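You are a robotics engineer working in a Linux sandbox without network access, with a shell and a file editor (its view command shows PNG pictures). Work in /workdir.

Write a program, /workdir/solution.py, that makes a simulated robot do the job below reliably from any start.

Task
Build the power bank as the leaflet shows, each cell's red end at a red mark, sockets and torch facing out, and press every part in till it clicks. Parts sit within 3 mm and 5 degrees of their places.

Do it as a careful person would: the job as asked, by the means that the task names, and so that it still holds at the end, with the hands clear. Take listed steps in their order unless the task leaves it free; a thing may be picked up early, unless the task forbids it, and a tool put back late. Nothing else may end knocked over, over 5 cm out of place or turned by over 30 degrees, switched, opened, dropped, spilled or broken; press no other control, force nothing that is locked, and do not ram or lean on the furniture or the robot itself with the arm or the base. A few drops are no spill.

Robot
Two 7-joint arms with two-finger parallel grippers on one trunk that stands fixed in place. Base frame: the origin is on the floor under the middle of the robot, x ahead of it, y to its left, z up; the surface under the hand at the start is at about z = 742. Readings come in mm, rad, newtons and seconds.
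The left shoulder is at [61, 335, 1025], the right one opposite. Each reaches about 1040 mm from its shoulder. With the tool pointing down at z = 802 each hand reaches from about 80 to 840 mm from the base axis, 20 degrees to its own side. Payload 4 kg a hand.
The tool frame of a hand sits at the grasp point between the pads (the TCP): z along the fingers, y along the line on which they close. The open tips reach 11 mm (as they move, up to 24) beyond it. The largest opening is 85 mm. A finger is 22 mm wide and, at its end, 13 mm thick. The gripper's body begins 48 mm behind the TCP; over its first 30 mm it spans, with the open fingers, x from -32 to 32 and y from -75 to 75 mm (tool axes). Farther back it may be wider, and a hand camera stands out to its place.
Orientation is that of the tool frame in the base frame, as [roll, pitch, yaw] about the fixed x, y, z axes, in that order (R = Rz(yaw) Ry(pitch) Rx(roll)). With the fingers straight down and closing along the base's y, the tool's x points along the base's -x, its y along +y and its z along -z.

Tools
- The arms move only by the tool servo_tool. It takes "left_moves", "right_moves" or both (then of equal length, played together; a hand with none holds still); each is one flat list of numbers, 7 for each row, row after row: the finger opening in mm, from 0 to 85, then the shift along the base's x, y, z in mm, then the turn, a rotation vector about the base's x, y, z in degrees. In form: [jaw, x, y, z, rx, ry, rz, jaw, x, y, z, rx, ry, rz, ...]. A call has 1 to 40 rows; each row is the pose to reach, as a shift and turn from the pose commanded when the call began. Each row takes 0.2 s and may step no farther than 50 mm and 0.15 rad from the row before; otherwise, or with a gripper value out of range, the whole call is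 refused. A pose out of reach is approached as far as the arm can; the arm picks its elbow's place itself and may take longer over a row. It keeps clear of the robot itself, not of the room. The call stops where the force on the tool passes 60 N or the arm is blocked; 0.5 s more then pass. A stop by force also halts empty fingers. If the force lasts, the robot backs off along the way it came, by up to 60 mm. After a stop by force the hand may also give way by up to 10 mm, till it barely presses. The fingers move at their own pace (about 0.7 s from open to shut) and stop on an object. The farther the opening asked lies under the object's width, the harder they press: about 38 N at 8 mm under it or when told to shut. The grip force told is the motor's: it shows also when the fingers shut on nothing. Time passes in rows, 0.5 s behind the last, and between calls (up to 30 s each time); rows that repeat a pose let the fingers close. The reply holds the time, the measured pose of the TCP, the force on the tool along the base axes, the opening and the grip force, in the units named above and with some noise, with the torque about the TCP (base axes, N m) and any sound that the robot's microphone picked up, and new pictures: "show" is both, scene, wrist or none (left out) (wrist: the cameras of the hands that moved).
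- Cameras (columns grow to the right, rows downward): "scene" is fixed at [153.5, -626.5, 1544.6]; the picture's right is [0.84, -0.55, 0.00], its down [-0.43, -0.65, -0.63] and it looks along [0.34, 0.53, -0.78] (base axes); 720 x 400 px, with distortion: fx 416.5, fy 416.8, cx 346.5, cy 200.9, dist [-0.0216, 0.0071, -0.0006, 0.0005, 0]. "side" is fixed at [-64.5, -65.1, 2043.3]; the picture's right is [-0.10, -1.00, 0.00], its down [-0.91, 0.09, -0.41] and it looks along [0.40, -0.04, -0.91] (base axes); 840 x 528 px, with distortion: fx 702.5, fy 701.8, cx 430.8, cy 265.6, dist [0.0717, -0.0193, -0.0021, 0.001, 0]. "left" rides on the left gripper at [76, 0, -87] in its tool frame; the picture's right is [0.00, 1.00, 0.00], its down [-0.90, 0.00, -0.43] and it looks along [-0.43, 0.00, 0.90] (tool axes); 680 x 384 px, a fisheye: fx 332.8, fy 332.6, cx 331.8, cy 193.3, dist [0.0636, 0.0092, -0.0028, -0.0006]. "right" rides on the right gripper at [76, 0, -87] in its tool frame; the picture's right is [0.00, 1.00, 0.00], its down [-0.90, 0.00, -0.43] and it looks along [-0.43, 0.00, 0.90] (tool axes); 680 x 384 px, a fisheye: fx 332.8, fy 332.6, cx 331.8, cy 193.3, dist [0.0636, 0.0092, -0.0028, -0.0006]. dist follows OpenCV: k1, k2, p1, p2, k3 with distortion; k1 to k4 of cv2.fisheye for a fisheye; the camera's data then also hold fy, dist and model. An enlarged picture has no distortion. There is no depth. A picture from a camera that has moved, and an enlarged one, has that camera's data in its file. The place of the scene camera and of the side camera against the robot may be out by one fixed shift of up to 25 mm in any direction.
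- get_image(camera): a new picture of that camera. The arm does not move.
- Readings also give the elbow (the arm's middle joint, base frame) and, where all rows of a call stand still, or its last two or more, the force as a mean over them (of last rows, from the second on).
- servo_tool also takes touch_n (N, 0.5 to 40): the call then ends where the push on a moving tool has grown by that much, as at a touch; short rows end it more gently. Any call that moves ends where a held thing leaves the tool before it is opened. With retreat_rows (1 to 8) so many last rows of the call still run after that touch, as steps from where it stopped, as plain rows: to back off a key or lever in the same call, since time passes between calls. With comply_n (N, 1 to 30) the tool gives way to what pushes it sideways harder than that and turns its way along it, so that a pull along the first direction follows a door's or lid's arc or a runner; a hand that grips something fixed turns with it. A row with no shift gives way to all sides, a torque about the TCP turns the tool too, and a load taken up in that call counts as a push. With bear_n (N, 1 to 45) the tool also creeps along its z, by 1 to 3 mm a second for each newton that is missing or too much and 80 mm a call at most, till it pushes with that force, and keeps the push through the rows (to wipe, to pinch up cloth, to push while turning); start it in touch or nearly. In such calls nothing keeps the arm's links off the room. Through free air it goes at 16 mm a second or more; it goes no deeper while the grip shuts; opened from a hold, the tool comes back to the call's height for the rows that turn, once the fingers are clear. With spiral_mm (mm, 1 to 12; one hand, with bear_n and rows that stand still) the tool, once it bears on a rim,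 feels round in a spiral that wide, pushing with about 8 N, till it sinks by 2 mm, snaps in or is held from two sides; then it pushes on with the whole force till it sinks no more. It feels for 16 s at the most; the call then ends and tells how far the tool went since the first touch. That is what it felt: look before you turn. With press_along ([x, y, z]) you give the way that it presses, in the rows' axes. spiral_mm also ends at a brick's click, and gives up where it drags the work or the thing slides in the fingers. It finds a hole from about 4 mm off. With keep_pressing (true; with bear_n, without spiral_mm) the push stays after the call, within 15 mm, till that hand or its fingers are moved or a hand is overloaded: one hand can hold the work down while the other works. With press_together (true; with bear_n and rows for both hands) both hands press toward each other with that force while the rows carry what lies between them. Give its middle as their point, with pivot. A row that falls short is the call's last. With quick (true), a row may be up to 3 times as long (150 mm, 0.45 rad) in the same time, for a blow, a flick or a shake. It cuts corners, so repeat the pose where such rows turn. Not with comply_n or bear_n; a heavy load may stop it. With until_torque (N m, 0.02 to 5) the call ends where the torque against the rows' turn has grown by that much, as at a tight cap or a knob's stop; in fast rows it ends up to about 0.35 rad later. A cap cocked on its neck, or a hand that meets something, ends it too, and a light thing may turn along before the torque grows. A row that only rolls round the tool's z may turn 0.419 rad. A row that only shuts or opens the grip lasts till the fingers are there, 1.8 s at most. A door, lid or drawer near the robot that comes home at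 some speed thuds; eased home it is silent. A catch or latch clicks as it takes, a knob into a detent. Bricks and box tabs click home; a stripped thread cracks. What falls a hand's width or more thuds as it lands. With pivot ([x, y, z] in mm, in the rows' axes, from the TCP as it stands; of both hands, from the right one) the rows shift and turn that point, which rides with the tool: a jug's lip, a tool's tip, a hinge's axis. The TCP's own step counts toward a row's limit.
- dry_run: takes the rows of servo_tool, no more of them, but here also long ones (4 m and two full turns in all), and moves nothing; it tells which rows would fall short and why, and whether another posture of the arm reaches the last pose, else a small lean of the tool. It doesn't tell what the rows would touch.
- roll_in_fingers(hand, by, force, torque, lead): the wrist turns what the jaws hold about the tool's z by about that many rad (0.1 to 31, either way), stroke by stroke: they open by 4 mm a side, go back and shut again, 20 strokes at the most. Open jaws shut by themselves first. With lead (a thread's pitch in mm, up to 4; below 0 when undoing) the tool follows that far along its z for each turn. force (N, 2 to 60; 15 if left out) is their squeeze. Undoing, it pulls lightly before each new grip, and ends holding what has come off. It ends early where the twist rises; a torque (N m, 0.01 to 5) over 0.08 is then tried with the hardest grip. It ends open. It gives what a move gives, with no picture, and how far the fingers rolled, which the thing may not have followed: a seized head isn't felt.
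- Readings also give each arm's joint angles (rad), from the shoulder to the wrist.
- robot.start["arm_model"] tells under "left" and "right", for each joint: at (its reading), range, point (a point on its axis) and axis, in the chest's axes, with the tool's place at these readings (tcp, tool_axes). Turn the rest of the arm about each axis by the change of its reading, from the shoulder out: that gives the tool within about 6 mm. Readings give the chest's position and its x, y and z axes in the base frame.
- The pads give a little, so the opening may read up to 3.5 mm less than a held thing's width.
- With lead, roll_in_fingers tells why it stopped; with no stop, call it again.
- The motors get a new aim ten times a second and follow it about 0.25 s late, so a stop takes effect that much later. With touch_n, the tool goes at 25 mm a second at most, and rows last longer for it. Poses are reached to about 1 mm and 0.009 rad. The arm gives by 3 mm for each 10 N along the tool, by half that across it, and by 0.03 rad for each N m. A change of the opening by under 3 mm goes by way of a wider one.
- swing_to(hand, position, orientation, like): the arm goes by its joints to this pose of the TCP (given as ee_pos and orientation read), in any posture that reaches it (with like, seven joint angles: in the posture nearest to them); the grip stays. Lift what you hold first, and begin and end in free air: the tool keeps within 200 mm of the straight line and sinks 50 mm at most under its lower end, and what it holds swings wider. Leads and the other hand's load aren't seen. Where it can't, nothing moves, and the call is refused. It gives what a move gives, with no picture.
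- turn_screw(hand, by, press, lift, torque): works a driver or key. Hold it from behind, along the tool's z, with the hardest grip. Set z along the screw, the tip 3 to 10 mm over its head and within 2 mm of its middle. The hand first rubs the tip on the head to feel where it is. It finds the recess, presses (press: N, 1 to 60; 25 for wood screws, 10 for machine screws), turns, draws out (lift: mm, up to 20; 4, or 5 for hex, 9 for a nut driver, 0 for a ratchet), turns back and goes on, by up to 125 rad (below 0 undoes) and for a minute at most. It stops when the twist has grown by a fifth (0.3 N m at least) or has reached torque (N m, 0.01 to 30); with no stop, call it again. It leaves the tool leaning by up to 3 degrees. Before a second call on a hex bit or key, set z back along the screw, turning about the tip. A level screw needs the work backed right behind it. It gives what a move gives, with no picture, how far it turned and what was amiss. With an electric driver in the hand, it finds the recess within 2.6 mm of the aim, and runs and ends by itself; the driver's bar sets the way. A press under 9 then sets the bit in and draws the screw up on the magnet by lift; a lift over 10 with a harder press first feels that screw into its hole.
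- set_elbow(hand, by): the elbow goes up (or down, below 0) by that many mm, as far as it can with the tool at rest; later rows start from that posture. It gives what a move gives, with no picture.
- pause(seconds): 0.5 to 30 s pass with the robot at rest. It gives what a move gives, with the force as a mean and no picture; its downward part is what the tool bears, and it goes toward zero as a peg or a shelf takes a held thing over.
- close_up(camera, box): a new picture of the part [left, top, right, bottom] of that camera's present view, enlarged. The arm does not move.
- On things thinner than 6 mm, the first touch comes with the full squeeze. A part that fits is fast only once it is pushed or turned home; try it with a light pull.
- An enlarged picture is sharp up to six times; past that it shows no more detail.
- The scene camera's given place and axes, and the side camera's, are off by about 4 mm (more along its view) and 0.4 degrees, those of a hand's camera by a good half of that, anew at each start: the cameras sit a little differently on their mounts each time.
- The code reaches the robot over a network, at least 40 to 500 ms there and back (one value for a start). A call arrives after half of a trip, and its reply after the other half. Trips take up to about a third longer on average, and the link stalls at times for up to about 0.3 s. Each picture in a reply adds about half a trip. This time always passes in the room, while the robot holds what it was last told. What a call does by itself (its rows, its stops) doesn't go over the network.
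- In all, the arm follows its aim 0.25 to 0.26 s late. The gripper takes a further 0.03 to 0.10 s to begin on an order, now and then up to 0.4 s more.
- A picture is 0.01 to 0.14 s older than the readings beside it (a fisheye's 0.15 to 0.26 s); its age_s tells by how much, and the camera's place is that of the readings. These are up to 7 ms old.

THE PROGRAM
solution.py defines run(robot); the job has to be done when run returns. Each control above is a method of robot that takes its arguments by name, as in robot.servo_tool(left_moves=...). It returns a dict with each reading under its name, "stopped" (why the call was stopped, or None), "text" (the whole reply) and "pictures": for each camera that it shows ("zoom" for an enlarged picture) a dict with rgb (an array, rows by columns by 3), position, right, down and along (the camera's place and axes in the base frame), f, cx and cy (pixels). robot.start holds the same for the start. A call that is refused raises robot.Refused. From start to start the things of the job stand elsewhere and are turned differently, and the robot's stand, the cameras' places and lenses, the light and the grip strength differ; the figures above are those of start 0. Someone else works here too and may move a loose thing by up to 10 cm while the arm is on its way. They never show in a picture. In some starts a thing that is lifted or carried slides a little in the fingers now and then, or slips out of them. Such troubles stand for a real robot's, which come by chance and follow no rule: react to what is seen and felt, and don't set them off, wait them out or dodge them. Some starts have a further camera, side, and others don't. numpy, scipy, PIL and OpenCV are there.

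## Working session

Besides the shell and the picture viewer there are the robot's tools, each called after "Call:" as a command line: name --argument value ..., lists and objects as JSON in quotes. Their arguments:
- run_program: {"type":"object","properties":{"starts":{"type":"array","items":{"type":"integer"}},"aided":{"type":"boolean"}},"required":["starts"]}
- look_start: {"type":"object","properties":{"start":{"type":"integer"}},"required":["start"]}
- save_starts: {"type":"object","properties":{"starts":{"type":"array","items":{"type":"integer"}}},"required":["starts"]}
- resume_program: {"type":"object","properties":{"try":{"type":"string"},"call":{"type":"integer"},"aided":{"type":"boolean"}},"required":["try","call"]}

Start 0 reads:
clock: 0.0
left_ee_pos: [538.7, 71.3, 1052.3]
left_orientation: [3.141, 0.0, 3.142]
left_force: [1.2, -0.7, -0.5]
left_moment: [0.02, -0.02, -0.01]
left_opening: 85.2
left_gripper_force: 0.0
left_joint angles: [0.283, 0.618, -0.442, 1.028, 0.25, 1.543, 2.484]
left_elbow: [292.7, 271.4, 1367.6]
right_ee_pos: [505.1, -371.6, 993.1]
right_orientation: [3.141, 0.002, -3.14]
right_force: [0.8, -0.3, -0.5]
right_moment: [0.0, -0.02, 0.01]
right_opening: 85.3
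right_gripper_force: 0.1
right_joint angles: [0.686, 0.646, 1.333, 1.597, -0.635, 1.407, -2.431]
right_elbow: [266.8, -170.4, 1357.2]
chest position: [0.2, 0.0, 1024.7]
chest axes: [[1.0, 0.0004, 0.0], [-0.0004, 1.0, 0.0], [0.0, 0.0, 1.0]]
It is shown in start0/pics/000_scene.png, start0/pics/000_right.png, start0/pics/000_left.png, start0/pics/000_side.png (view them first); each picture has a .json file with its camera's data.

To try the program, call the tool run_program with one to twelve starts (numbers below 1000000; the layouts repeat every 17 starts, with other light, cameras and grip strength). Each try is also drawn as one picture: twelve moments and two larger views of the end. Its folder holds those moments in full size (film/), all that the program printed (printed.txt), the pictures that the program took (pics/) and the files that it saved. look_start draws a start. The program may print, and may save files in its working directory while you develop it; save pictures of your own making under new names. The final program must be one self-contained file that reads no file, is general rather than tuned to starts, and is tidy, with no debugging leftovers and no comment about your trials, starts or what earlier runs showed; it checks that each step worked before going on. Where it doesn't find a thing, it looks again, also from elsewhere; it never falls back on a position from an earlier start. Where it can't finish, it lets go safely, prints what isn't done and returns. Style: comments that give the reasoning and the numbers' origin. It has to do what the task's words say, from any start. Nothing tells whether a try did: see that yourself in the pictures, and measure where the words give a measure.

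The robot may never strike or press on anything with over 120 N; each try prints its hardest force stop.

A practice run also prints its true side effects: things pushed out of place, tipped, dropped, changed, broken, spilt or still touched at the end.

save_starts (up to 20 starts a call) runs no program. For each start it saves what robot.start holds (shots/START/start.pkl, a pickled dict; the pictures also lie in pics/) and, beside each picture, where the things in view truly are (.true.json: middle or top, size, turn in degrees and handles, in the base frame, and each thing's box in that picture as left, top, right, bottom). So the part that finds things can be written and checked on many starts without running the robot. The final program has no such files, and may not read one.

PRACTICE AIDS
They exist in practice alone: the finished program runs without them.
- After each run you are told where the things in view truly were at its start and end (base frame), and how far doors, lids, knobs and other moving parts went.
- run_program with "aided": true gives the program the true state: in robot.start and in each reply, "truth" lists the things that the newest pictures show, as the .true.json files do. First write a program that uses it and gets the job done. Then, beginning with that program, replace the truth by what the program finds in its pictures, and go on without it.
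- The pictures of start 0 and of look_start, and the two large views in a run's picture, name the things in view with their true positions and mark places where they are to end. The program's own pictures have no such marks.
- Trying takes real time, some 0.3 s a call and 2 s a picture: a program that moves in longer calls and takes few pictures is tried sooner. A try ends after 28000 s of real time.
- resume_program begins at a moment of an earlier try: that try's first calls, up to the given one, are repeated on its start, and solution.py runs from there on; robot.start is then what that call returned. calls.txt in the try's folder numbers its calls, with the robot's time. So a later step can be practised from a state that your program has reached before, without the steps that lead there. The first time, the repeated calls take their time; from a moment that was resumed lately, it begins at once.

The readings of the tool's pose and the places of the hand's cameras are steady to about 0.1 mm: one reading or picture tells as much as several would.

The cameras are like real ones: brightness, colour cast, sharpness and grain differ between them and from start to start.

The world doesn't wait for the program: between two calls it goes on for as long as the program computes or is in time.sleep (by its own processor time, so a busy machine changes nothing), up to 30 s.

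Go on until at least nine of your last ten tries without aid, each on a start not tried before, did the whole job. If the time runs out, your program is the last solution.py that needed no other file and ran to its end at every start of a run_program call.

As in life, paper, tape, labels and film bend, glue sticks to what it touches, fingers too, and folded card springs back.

```bash
cd /workdir; ls -laR . | head -60; for f in start0/pics/*.json; do echo $f; cat $f; echo; done; nproc; free -g; python3 -c "import cv2, numpy, scipy, sys; print(cv2.__version__, numpy.__version__, scipy.__version__, sys.version)"
```

```text
.:
total 16
drwxr-xr-x  4 agent agent 4096 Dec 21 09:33 .
drwxr-xr-x 22 root  root  4096 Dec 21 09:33 ..
drwxr-xr-x  2 agent agent 4096 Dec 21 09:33 pics
drwxr-xr-x  3 agent agent 4096 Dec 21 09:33 start0

./pics:
total 8
drwxr-xr-x 2 agent agent 4096 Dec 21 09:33 .
drwxr-xr-x 4 agent agent 4096 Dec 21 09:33 ..

./start0:
total 12
drwxr-xr-x 3 agent agent 4096 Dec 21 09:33 .
drwxr-xr-x 4 agent agent 4096 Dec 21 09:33 ..
drwxr-xr-x 2 agent agent 4096 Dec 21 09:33 pics

./start0/pics:
total 1632
drwxr-xr-x 2 agent agent   4096 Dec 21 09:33 .
drwxr-xr-x 3 agent agent   4096 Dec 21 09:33 ..
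-rw-r--r-- 1 agent agent    264 Jan  1  1970 000_left.json
-rw-r--r-- 1 agent agent 331924 Jan  1  1970 000_left.png
-rw-r--r-- 1 agent agent    270 Jan  1  1970 000_right.json
-rw-r--r-- 1 agent agent 346156 Jan  1  1970 000_right.png
-rw-r--r-- 1 agent agent    275 Jan  1  1970 000_scene.json
-rw-r--r-- 1 agent agent 398292 Jan  1  1970 000_scene.png
-rw-r--r-- 1 agent agent    275 Jan  1  1970 000_side.json
-rw-r--r-- 1 agent agent 560556 Jan  1  1970 000_side.png
start0/pics/000_left.json
{"position": [462.3, 71.0, 1139.5], "right": [-0.0006, 1.0, 0.001], "down": [0.9028, 0.0001, 0.43], "along": [0.43, 0.0012, -0.9028], "f": 332.8, "cx": 331.8, "cy": 193.3, "fy": 332.6, "dist": [0.0636, 0.0092, -0.0028, -0.0006], "model": "fisheye", "age_s": 0.204}
start0/pics/000_right.json
{"position": [429.2, -371.8, 1079.2], "right": [-0.0012, 1.0, 0.0006], "down": [0.9024, 0.0008, 0.4309], "along": [0.4309, 0.001, -0.9024], "f": 332.8, "cx": 331.8, "cy": 193.3, "fy": 332.6, "dist": [0.0636, 0.0092, -0.0028, -0.0006], "model": "fisheye", "age_s": 0.206}
start0/pics/000_scene.json
{"position": [153.5, -626.5, 1544.6], "right": [0.8375, -0.5464, 0.0], "down": [-0.4258, -0.6525, -0.6269], "along": [0.3425, 0.525, -0.7791], "f": 416.5, "cx": 346.5, "cy": 200.9, "fy": 416.8, "dist": [-0.0216, 0.0071, -0.0006, 0.0005, 0], "model": "radial", "age_s": 0.043}
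start0/pics/000_side.json
{"position": [-64.5, -65.1, 2043.3], "right": [-0.0988, -0.9951, 0.0], "down": [-0.9093, 0.0903, -0.4062], "along": [0.4042, -0.0401, -0.9138], "f": 702.5, "cx": 430.8, "cy": 265.6, "fy": 701.8, "dist": [0.0717, -0.0193, -0.0021, 0.001, 0], "model": "radial", "age_s": 0.047}
2
               total        used        free      shared  buff/cache   available
Mem:               3           0           3           0           0           3
Swap:              0           0           0
4.12.0 2.3.5 1.16.1 3.13.15 (main, Aug  5 2026, 12:25:43) [GCC 15.3.0]
```

View /workdir/start0/pics/000_scene.png

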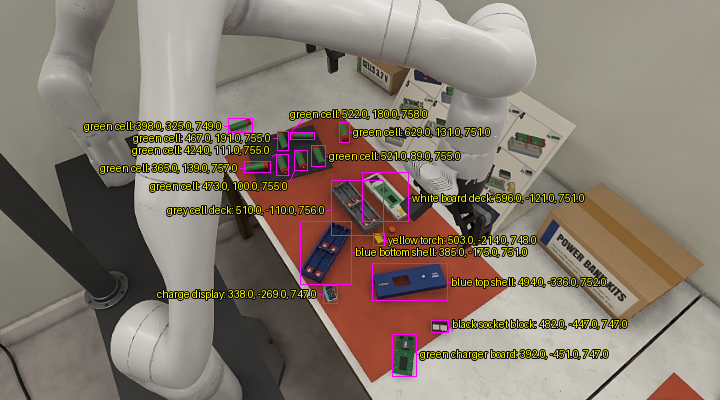

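View /workdir/start0/pics/000_right.png

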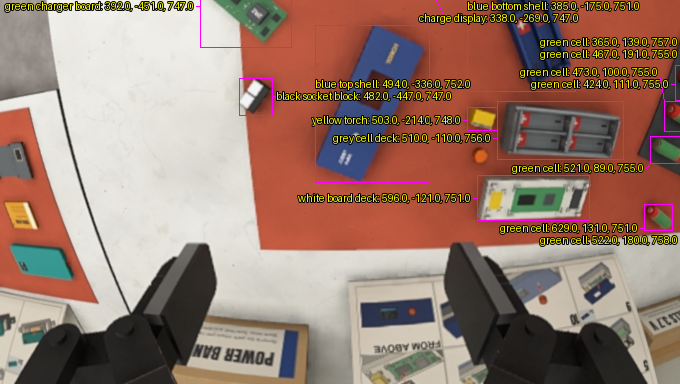

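View /workdir/start0/pics/000_left.png

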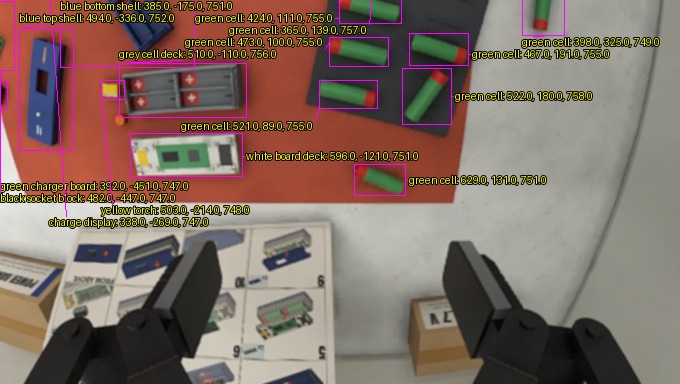

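View /workdir/start0/pics/000_side.png

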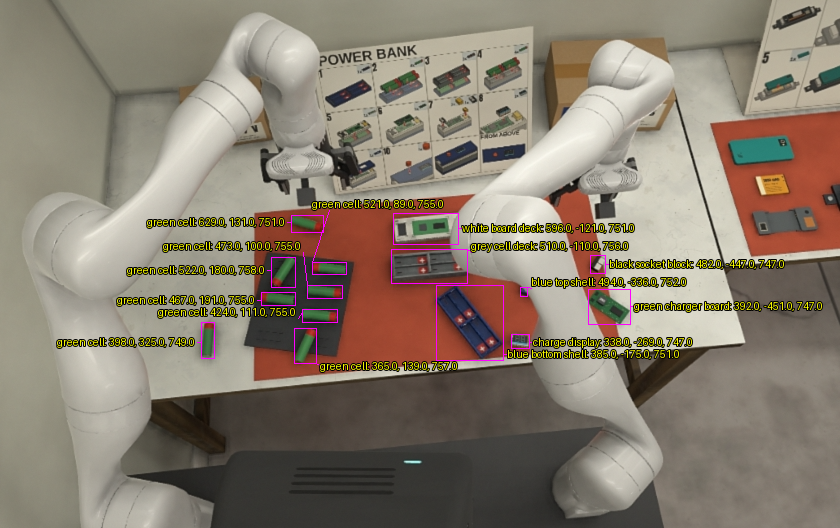

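Call:
save_starts --starts '[0,1,2,3,4,5,6,7,8,9,10,11,12,13,14,15,16]'

```text
shots/0: start.pkl, pics/000_scene.true.json, pics/000_right.true.json, pics/000_left.true.json, pics/000_side.true.json
shots/1: start.pkl, pics/000_scene.true.json, pics/000_right.true.json, pics/000_left.true.json, pics/000_side.true.json
shots/2: start.pkl, pics/000_scene.true.json, pics/000_right.true.json, pics/000_left.true.json, pics/000_side.true.json
shots/3: start.pkl, pics/000_scene.true.json, pics/000_right.true.json, pics/000_left.true.json, pics/000_side.true.json
shots/4: start.pkl, pics/000_scene.true.json, pics/000_right.true.json, pics/000_left.true.json, pics/000_side.true.json
shots/5: start.pkl, pics/000_scene.true.json, pics/000_right.true.json, pics/000_left.true.json, pics/000_side.true.json
shots/6: start.pkl, pics/000_scene.true.json, pics/000_right.true.json, pics/000_left.true.json, pics/000_side.true.json
shots/7: start.pkl, pics/000_scene.true.json, pics/000_right.true.json, pics/000_left.true.json, pics/000_side.true.json
shots/8: start.pkl, pics/000_scene.true.json, pics/000_right.true.json, pics/000_left.true.json, pics/000_side.true.json
shots/9: start.pkl, pics/000_scene.true.json, pics/000_right.true.json, pics/000_left.true.json, pics/000_side.true.json
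shots/10: start.pkl, pics/000_scene.true.json, pics/000_right.true.json, pics/000_left.true.json, pics/000_side.true.json
shots/11: start.pkl, pics/000_scene.true.json, pics/000_right.true.json, pics/000_left.true.json, pics/000_side.true.json
shots/12: start.pkl, pics/000_scene.true.json, pics/000_right.true.json, pics/000_left.true.json, pics/000_side.true.json
shots/13: start.pkl, pics/000_scene.true.json, pics/000_right.true.json, pics/000_left.true.json, pics/000_side.true.json
shots/14: start.pkl, pics/000_scene.true.json, pics/000_right.true.json, pics/000_left.true.json, pics/000_side.true.json
shots/15: start.pkl, pics/000_scene.true.json, pics/000_right.true.json, pics/000_left.true.json, pics/000_side.true.json
shots/16: start.pkl, pics/000_scene.true.json, pics/000_right.true.json, pics/000_left.true.json, pics/000_side.true.json
```

```bash
cd /workdir; ls shots/0 shots/0/pics; cat shots/0/pics/000_side.true.json; echo; python3 -c "
import pickle
d=pickle.load(open('shots/0/start.pkl','rb'))
for k,v in d.items():
    if k=='pictures':
        for c,p in v.items(): print(c,{a:(b if a!='rgb' else b.shape) for a,b in p.items()})
    else: print(k,v)
"; pip list 2>/dev/null
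```

```text
shots/0:
pics
start.pkl

shots/0/pics:
000_left.json
000_left.png
000_left.true.json
000_right.json
000_right.png
000_right.true.json
000_scene.json
000_scene.png
000_scene.true.json
000_side.json
000_side.png
000_side.true.json
{"time_s": 0.0, "things": [{"name": "blue bottom shell", "centre": [385.0, -175.0, 751.0], "size": [148.0, 51.0, 18.0], "yaw": -150.0, "tilt": 0, "foot_top_z": [742.0, 760.0], "box": [436, 285, 503, 360]}, {"name": "green cell", "centre": [398.0, 325.0, 749.0], "size": [65.0, 18.0, 18.0], "yaw": -3.0, "tilt": 177, "foot_top_z": [740.0, 759.0], "box": [201, 322, 214, 358]}, {"name": "green cell", "centre": [467.0, 191.0, 755.0], "size": [65.0, 18.0, 18.0], "yaw": 77.0, "tilt": 87, "foot_top_z": [746.0, 765.0], "box": [261, 292, 295, 305]}, {"name": "green cell", "centre": [522.0, 180.0, 758.0], "size": [65.0, 18.0, 18.0], "yaw": 148.0, "tilt": 0, "foot_top_z": [749.0, 767.0], "box": [271, 257, 295, 287]}, {"name": "green cell", "centre": [629.0, 131.0, 751.0], "size": [65.0, 18.0, 18.0], "yaw": -113.0, "tilt": 0, "foot_top_z": [742.0, 760.0], "box": [291, 215, 323, 232]}, {"name": "grey cell deck", "centre": [510.0, -110.0, 756.0], "size": [148.0, 51.0, 28.0], "yaw": -90.0, "tilt": 0, "foot_top_z": [742.0, 770.0], "box": [391, 249, 467, 283]}, {"name": "green cell", "centre": [365.0, 139.0, 757.0], "size": [65.0, 18.0, 18.0], "yaw": -28.0, "tilt": 10, "foot_top_z": [743.0, 772.0], "box": [294, 328, 316, 363]}, {"name": "green cell", "centre": [424.0, 111.0, 755.0], "size": [65.0, 18.0, 18.0], "yaw": -103.0, "tilt": 0, "foot_top_z": [746.0, 764.0], "box": [302, 309, 337, 322]}, {"name": "green cell", "centre": [473.0, 100.0, 755.0], "size": [65.0, 18.0, 18.0], "yaw": -103.0, "tilt": 0, "foot_top_z": [746.0, 764.0], "box": [307, 285, 342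, 298]}, {"name": "green cell", "centre": [521.0, 89.0, 755.0], "size": [65.0, 18.0, 18.0], "yaw": 77.0, "tilt": 0, "foot_top_z": [746.0, 764.0], "box": [312, 262, 346, 274]}, {"name": "white board deck", "centre": [596.0, -121.0, 751.0], "size": [148.0, 51.0, 18.0], "yaw": -89.0, "tilt": 0, "foot_top_z": [742.0, 760.0], "box": [393, 213, 458, 244]}, {"name": "green charger board", "centre": [392.0, -451.0, 747.0], "size": [76.0, 36.0, 11.0], "yaw": -134.0, "tilt": 0, "foot_top_z": [742.0, 753.0], "box": [588, 289, 630, 324]}, {"name": "black socket block", "centre": [482.0, -447.0, 747.0], "size": [18.0, 30.0, 11.0], "yaw": 51.0, "tilt": 0, "foot_top_z": [742.0, 753.0], "box": [590, 255, 605, 273]}, {"name": "yellow torch", "centre": [503.0, -214.0, 748.0], "size": [16.0, 24.0, 12.0], "yaw": -10.0, "tilt": 0, "foot_top_z": [742.0, 754.0]}, {"name": "charge display", "centre": [338.0, -269.0, 747.0], "size": [32.0, 21.0, 10.0], "yaw": -103.0, "tilt": 0, "foot_top_z": [742.0, 752.0], "box": [511, 334, 529, 348]}, {"name": "blue top shell", "centre": [494.0, -336.0, 752.0], "size": [148.0, 51.0, 20.0], "yaw": 158.0, "tilt": 0, "foot_top_z": [742.0, 762.0], "box": [520, 287, 527, 296]}]}
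stopped None
text clock: 0.0
left_ee_pos: [538.7, 71.3, 1052.3]
left_orientation: [3.141, 0.0, 3.142]
left_force: [1.2, -0.7, -0.5]
left_moment: [0.02, -0.02, -0.01]
left_opening: 85.2
left_gripper_force: 0.0
left_joint angles: [0.283, 0.618, -0.442, 1.028, 0.25, 1.543, 2.484]
left_elbow: [292.7, 271.4, 1367.6]
right_ee_pos: [505.1, -371.6, 993.1]
right_orientation: [3.141, 0.002, -3.14]
right_force: [0.8, -0.3, -0.5]
right_moment: [0.0, -0.02, 0.01]
right_opening: 85.3
right_gripper_force: 0.1
right_joint angles: [0.686, 0.646, 1.333, 1.597, -0.635, 1.407, -2.431]
right_elbow: [266.8, -170.4, 1357.2]
chest position: [0.2, 0.0, 1024.7]
chest axes: [[1.0, 0.0004, 0.0], [-0.0004, 1.0, 0.0], [0.0, 0.0, 1.0]]
clock 0.0
left_ee_pos [538.7, 71.3, 1052.3]
left_orientation [3.141, 0.0, 3.142]
left_force [1.2, -0.7, -0.5]
left_moment [0.02, -0.02, -0.01]
left_opening 85.2
left_gripper_force 0.0
left_joint angles [0.283, 0.618, -0.442, 1.028, 0.25, 1.543, 2.484]
left_elbow [292.7, 271.4, 1367.6]
right_ee_pos [505.1, -371.6, 993.1]
right_orientation [3.141, 0.002, -3.14]
right_force [0.8, -0.3, -0.5]
right_moment [0.0, -0.02, 0.01]
right_opening 85.3
right_gripper_force 0.1
right_joint angles [0.686, 0.646, 1.333, 1.597, -0.635, 1.407, -2.431]
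right_elbow [266.8, -170.4, 1357.2]
chest position [0.2, 0.0, 1024.7]
chest axes [[1.0, 0.0004, 0.0], [-0.0004, 1.0, 0.0], [0.0, 0.0, 1.0]]
scene {'position': array([ 153.5, -626.5, 1544.6]), 'right': array([ 0.8375, -0.5464,  0.    ]), 'down': array([-0.4258, -0.6525, -0.6269]), 'along': array([ 0.3425,  0.525 , -0.7791]), 'f': 416.5, 'cx': 346.5, 'cy': 200.9, 'fy': 416.8, 'dist': array([-0.0216,  0.0071, -0.0006,  0.0005,  0.    ]), 'model': 'radial', 'age_s': 0.043, 'rgb': (400, 720, 3)}
right {'position': array([ 429.2, -371.8, 1079.2]), 'right': array([-1.2e-03,  1.0e+00,  6.0e-04]), 'down': array([9.024e-01, 8.000e-04, 4.309e-01]), 'along': array([ 0.4309,  0.001 , -0.9024]), 'f': 332.8, 'cx': 331.8, 'cy': 193.3, 'fy': 332.6, 'dist': array([ 0.0636,  0.0092, -0.0028, -0.0006]), 'model': 'fisheye', 'age_s': 0.206, 'rgb': (384, 680, 3)}
left {'position': array([ 462.3,   71. , 1139.5]), 'right': array([-6.e-04,  1.e+00,  1.e-03]), 'down': array([9.028e-01, 1.000e-04, 4.300e-01]), 'along': array([ 0.43  ,  0.0012, -0.9028]), 'f': 332.8, 'cx': 331.8, 'cy': 193.3, 'fy': 332.6, 'dist': array([ 0.0636,  0.0092, -0.0028, -0.0006]), 'model': 'fisheye', 'age_s': 0.204, 'rgb': (384, 680, 3)}
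side {'position': array([ -64.5,  -65.1, 2043.3]), 'right': array([-0.0988, -0.9951,  0.    ]), 'down': array([-0.9093,  0.0903, -0.4062]), 'along': array([ 0.4042, -0.0401, -0.9138]), 'f': 702.5, 'cx': 430.8, 'cy': 265.6, 'fy': 701.8, 'dist': array([ 0.0717, -0.0193, -0.0021,  0.001 ,  0.    ]), 'model': 'radial', 'age_s': 0.047, 'rgb': (528, 840, 3)}
arm_model {'left': {'at': [0.28274, 0.61854, -0.44087, 1.02817, 0.25028, 1.54235, 2.48413], 'range': [[-3.05433, 3.05433], [-2.19911, 2.19911], [-3.05433, 3.05433], [0.03491, 2.53073], [-3.05433, 3.05433], [-2.04204, 2.04204], [-3.05433, 3.05433]], 'point': [[60.0, 330.0, -128.4], [61.5, 335.2, 0.0], [180.4, 307.2, 171.4], [293.9, 268.3, 344.4], [455.1, 136.1, 340.0], [538.8, 71.3, 337.0], [538.7, 71.1, 169.6]], 'axis': [[0.0, 0.0, -1.0], [0.279, 0.9603, 0.0], [0.5569, -0.1618, 0.8147], [0.5862, 0.7714, -0.2475], [0.7915, -0.6106, -0.0284], [0.6108, 0.7918, 0.0], [0.0, 0.0, -1.0]], 'slides': [False, False, False, False, False, False, False], 'tcp': [538.7, 71.1, 27.5], 'tool_axes': [[-1.0, -0.0004, 0.0], [-0.0004, 1.0, 0.0], [0.0, 0.0, -1.0]]}, 'right': {'at': [0.68661, 0.6456, 1.33413, 1.59698, -0.63478, 1.40726, -2.43107], 'range': [[-3.05433, 3.05433], [-2.19911, 2.19911], [-3.05433, 3.05433], [0.03491, 2.53073], [-3.05433, 3.05433], [-2.04204, 2.04204], [-3.05433, 3.05433]], 'point': [[60.0, -330.0, -128.4], [63.4, -334.2, 0.0], [165.4, -258.8, 168.0], [266.1, -174.3, 332.3], [425.1, -304.0, 294.9], [504.5, -372.0, 277.7], [504.7, -371.9, 110.2]], 'axis': [[0.0, 0.0, 1.0], [-0.6339, 0.7734, 0.0], [-0.4654, -0.3814, -0.7987], [0.4518, 0.6736, -0.5849], [-0.7487, 0.6429, 0.1619], [0.6515, 0.7587, 0.0004], [-0.0009, 0.0003, 1.0]], 'slides': [False, False, False, False, False, False, False], 'tcp': [504.9, -371.9, -31.8],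 'tool_axes': [[-1.0, -0.0009, -0.0009], [-0.0009, 1.0, -0.0003], [0.0009, -0.0003, -1.0]]}}
```

```bash
cd /workdir; mkdir -p tmp; cat > tmp/mont.py <<'E'
import pickle, numpy as np, cv2, json, os
from PIL import Image
ims=[]
for s in range(17):
    d=pickle.load(open(f'shots/{s}/start.pkl','rb'))
    p=d['pictures']
    print(s, list(p), d['left_ee_pos'], d['right_ee_pos'], d['chest position'], p['left']['f'],p['left']['rgb'].shape, p['right']['f'], p['scene']['position'],p['scene']['rgb'].shape)
    im=p['side']['rgb'] if 'side' in p else p['scene']['rgb']
    ims.append(cv2.resize(im,(840,528)))
for k in range(0,17,4):
    g=ims[k:k+4]
    while len(g)<4: g.append(np.zeros_like(g[0]))
    Image.fromarray(np.vstack([np.hstack(g[:2]),np.hstack(g[2:])])).save(f'tmp/m{k}.png')
E
python3 tmp/mont.py; which gcc g++ cc; python3 -c "import torch" ; python3 -c "import sklearn"; python3 -c "import matplotlib"; python3 -c "import mujoco"; python3 -c "import numba"
```

```text
0 ['scene', 'right', 'left', 'side'] [538.7, 71.3, 1052.3] [505.1, -371.6, 993.1] [0.2, 0.0, 1024.7] 332.8 (384, 680, 3) 332.8 [ 153.5 -626.5 1544.6] (400, 720, 3)
1 ['scene', 'right', 'left', 'side'] [452.5, 81.1, 1069.0] [522.8, -268.0, 987.8] [0.2, -0.2, 1024.9] 332.8 (384, 680, 3) 332.8 [ 231.6 -784.7 1431.1] (400, 720, 3)
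2 ['scene', 'right', 'left', 'side'] [430.9, 160.2, 1052.3] [441.6, -128.5, 1068.9] [-0.1, 0.1, 1024.8] 332.8 (384, 680, 3) 332.8 [ 651.  -797.1 1354.7] (400, 720, 3)
3 ['scene', 'right', 'left', 'side'] [520.6, 282.9, 1017.5] [446.5, -109.4, 1037.1] [0.1, -0.1, 1024.8] 332.8 (384, 680, 3) 332.8 [ 346.  -782.6 1386.3] (400, 720, 3)
4 ['scene', 'right', 'left', 'side'] [442.9, 123.7, 1066.3] [521.4, -370.5, 1026.5] [0.3, 0.1, 1024.8] 332.8 (384, 680, 3) 332.8 [ 401.8 -618.5 1555.4] (400, 720, 3)
5 ['scene', 'right', 'left', 'side'] [417.1, 193.9, 1069.7] [476.3, -262.4, 1033.4] [0.2, 0.0, 1024.9] 332.8 (384, 680, 3) 332.8 [  38.7 -462.  1631.9] (400, 720, 3)
6 ['scene', 'right', 'left', 'side'] [436.7, 323.7, 1077.3] [375.8, -17.4, 1047.9] [-0.1, -0.3, 1024.8] 332.8 (384, 680, 3) 332.8 [ 804.2 -341.6 1500.8] (400, 720, 3)
7 ['scene', 'right', 'left', 'side'] [444.1, 118.8, 1047.8] [436.1, -324.2, 1059.5] [0.1, 0.1, 1024.8] 332.8 (384, 680, 3) 332.8 [ 720.6 -713.2 1358.6] (400, 720, 3)
8 ['scene', 'right', 'left', 'side'] [462.0, 285.9, 1033.7] [526.6, -133.4, 1013.4] [0.0, -0.1, 1024.9] 332.8 (384, 680, 3) 332.8 [ 466.2 -530.9 1516.9] (400, 720, 3)
9 ['scene', 'right', 'left', 'side'] [427.5, 169.8, 1061.2] [494.3, -226.7, 1013.9] [-0.1, 0.0, 1024.8] 332.8 (384, 680, 3) 332.8 [ 779.1  406.6 1562.6] (400, 720, 3)
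10 ['scene', 'right', 'left', 'side'] [493.9, 226.9, 978.9] [430.3, -161.5, 1068.4] [0.1, -0.3, 1024.8] 332.8 (384, 680, 3) 332.8 [  379.4 -1296.1  1911.3] (400, 720, 3)
11 ['scene', 'right', 'left', 'side'] [485.1, 244.9, 1055.1] [432.6, -155.4, 1087.5] [0.1, -0.0, 1024.6] 332.8 (384, 680, 3) 332.8 [ 155.2 -971.9 1659.8] (400, 720, 3)
12 ['scene', 'right', 'left', 'side'] [491.8, 231.5, 1051.9] [515.3, -172.8, 1003.8] [-0.1, 0.1, 1024.6] 332.8 (384, 680, 3) 332.8 [ 852.6  382.4 1590.6] (400, 720, 3)
13 ['scene', 'right', 'left', 'side'] [491.9, 230.8, 1024.6] [506.6, -196.8, 1051.2] [-0.0, 0.0, 1024.7] 332.8 (384, 680, 3) 332.8 [ 431.5 -748.7 1391.1] (400, 720, 3)
14 ['scene', 'right', 'left', 'side'] [502.7, 205.9, 983.9] [486.9, -241.6, 984.1] [-0.0, 0.1, 1024.7] 332.8 (384, 680, 3) 332.8 [ 383.6 -763.3 1433.9] (400, 720, 3)
15 ['scene', 'right', 'left', 'side'] [499.9, 213.3, 1053.1] [491.8, -231.5, 1007.8] [-0.1, -0.2, 1024.8] 332.8 (384, 680, 3) 332.8 [ -40.3 -395.1 1530.7] (400, 720, 3)
16 ['scene', 'right', 'left', 'side'] [446.3, 109.7, 1054.2] [464.9, -281.3, 1080.9] [0.0, 0.1, 1024.7] 332.8 (384, 680, 3) 332.8 [ 269.9 -799.3 1429. ] (400, 720, 3)which: no gcc in (/usr/local/sbin:/usr/local/bin:/usr/sbin:/usr/bin:/sbin:/bin)
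which: no g++ in (/usr/local/sbin:/usr/local/bin:/usr/sbin:/usr/bin:/sbin:/bin)
which: no cc in (/usr/local/sbin:/usr/local/bin:/usr/sbin:/usr/bin:/sbin:/bin)
Traceback (most recent call last):
  File "<string>", line 1, in <module>
    import torch
ModuleNotFoundError: No module named 'torch'
Traceback (most recent call last):
  File "<string>", line 1, in <module>
    import sklearn
ModuleNotFoundError: No module named 'sklearn'
Traceback (most recent call last):
  File "<string>", line 1, in <module>
    import matplotlib
ModuleNotFoundError: No module named 'matplotlib'
Traceback (most recent call last):
  File "<string>", line 1, in <module>
    import numba
ModuleNotFoundError: No module named 'numba'
```

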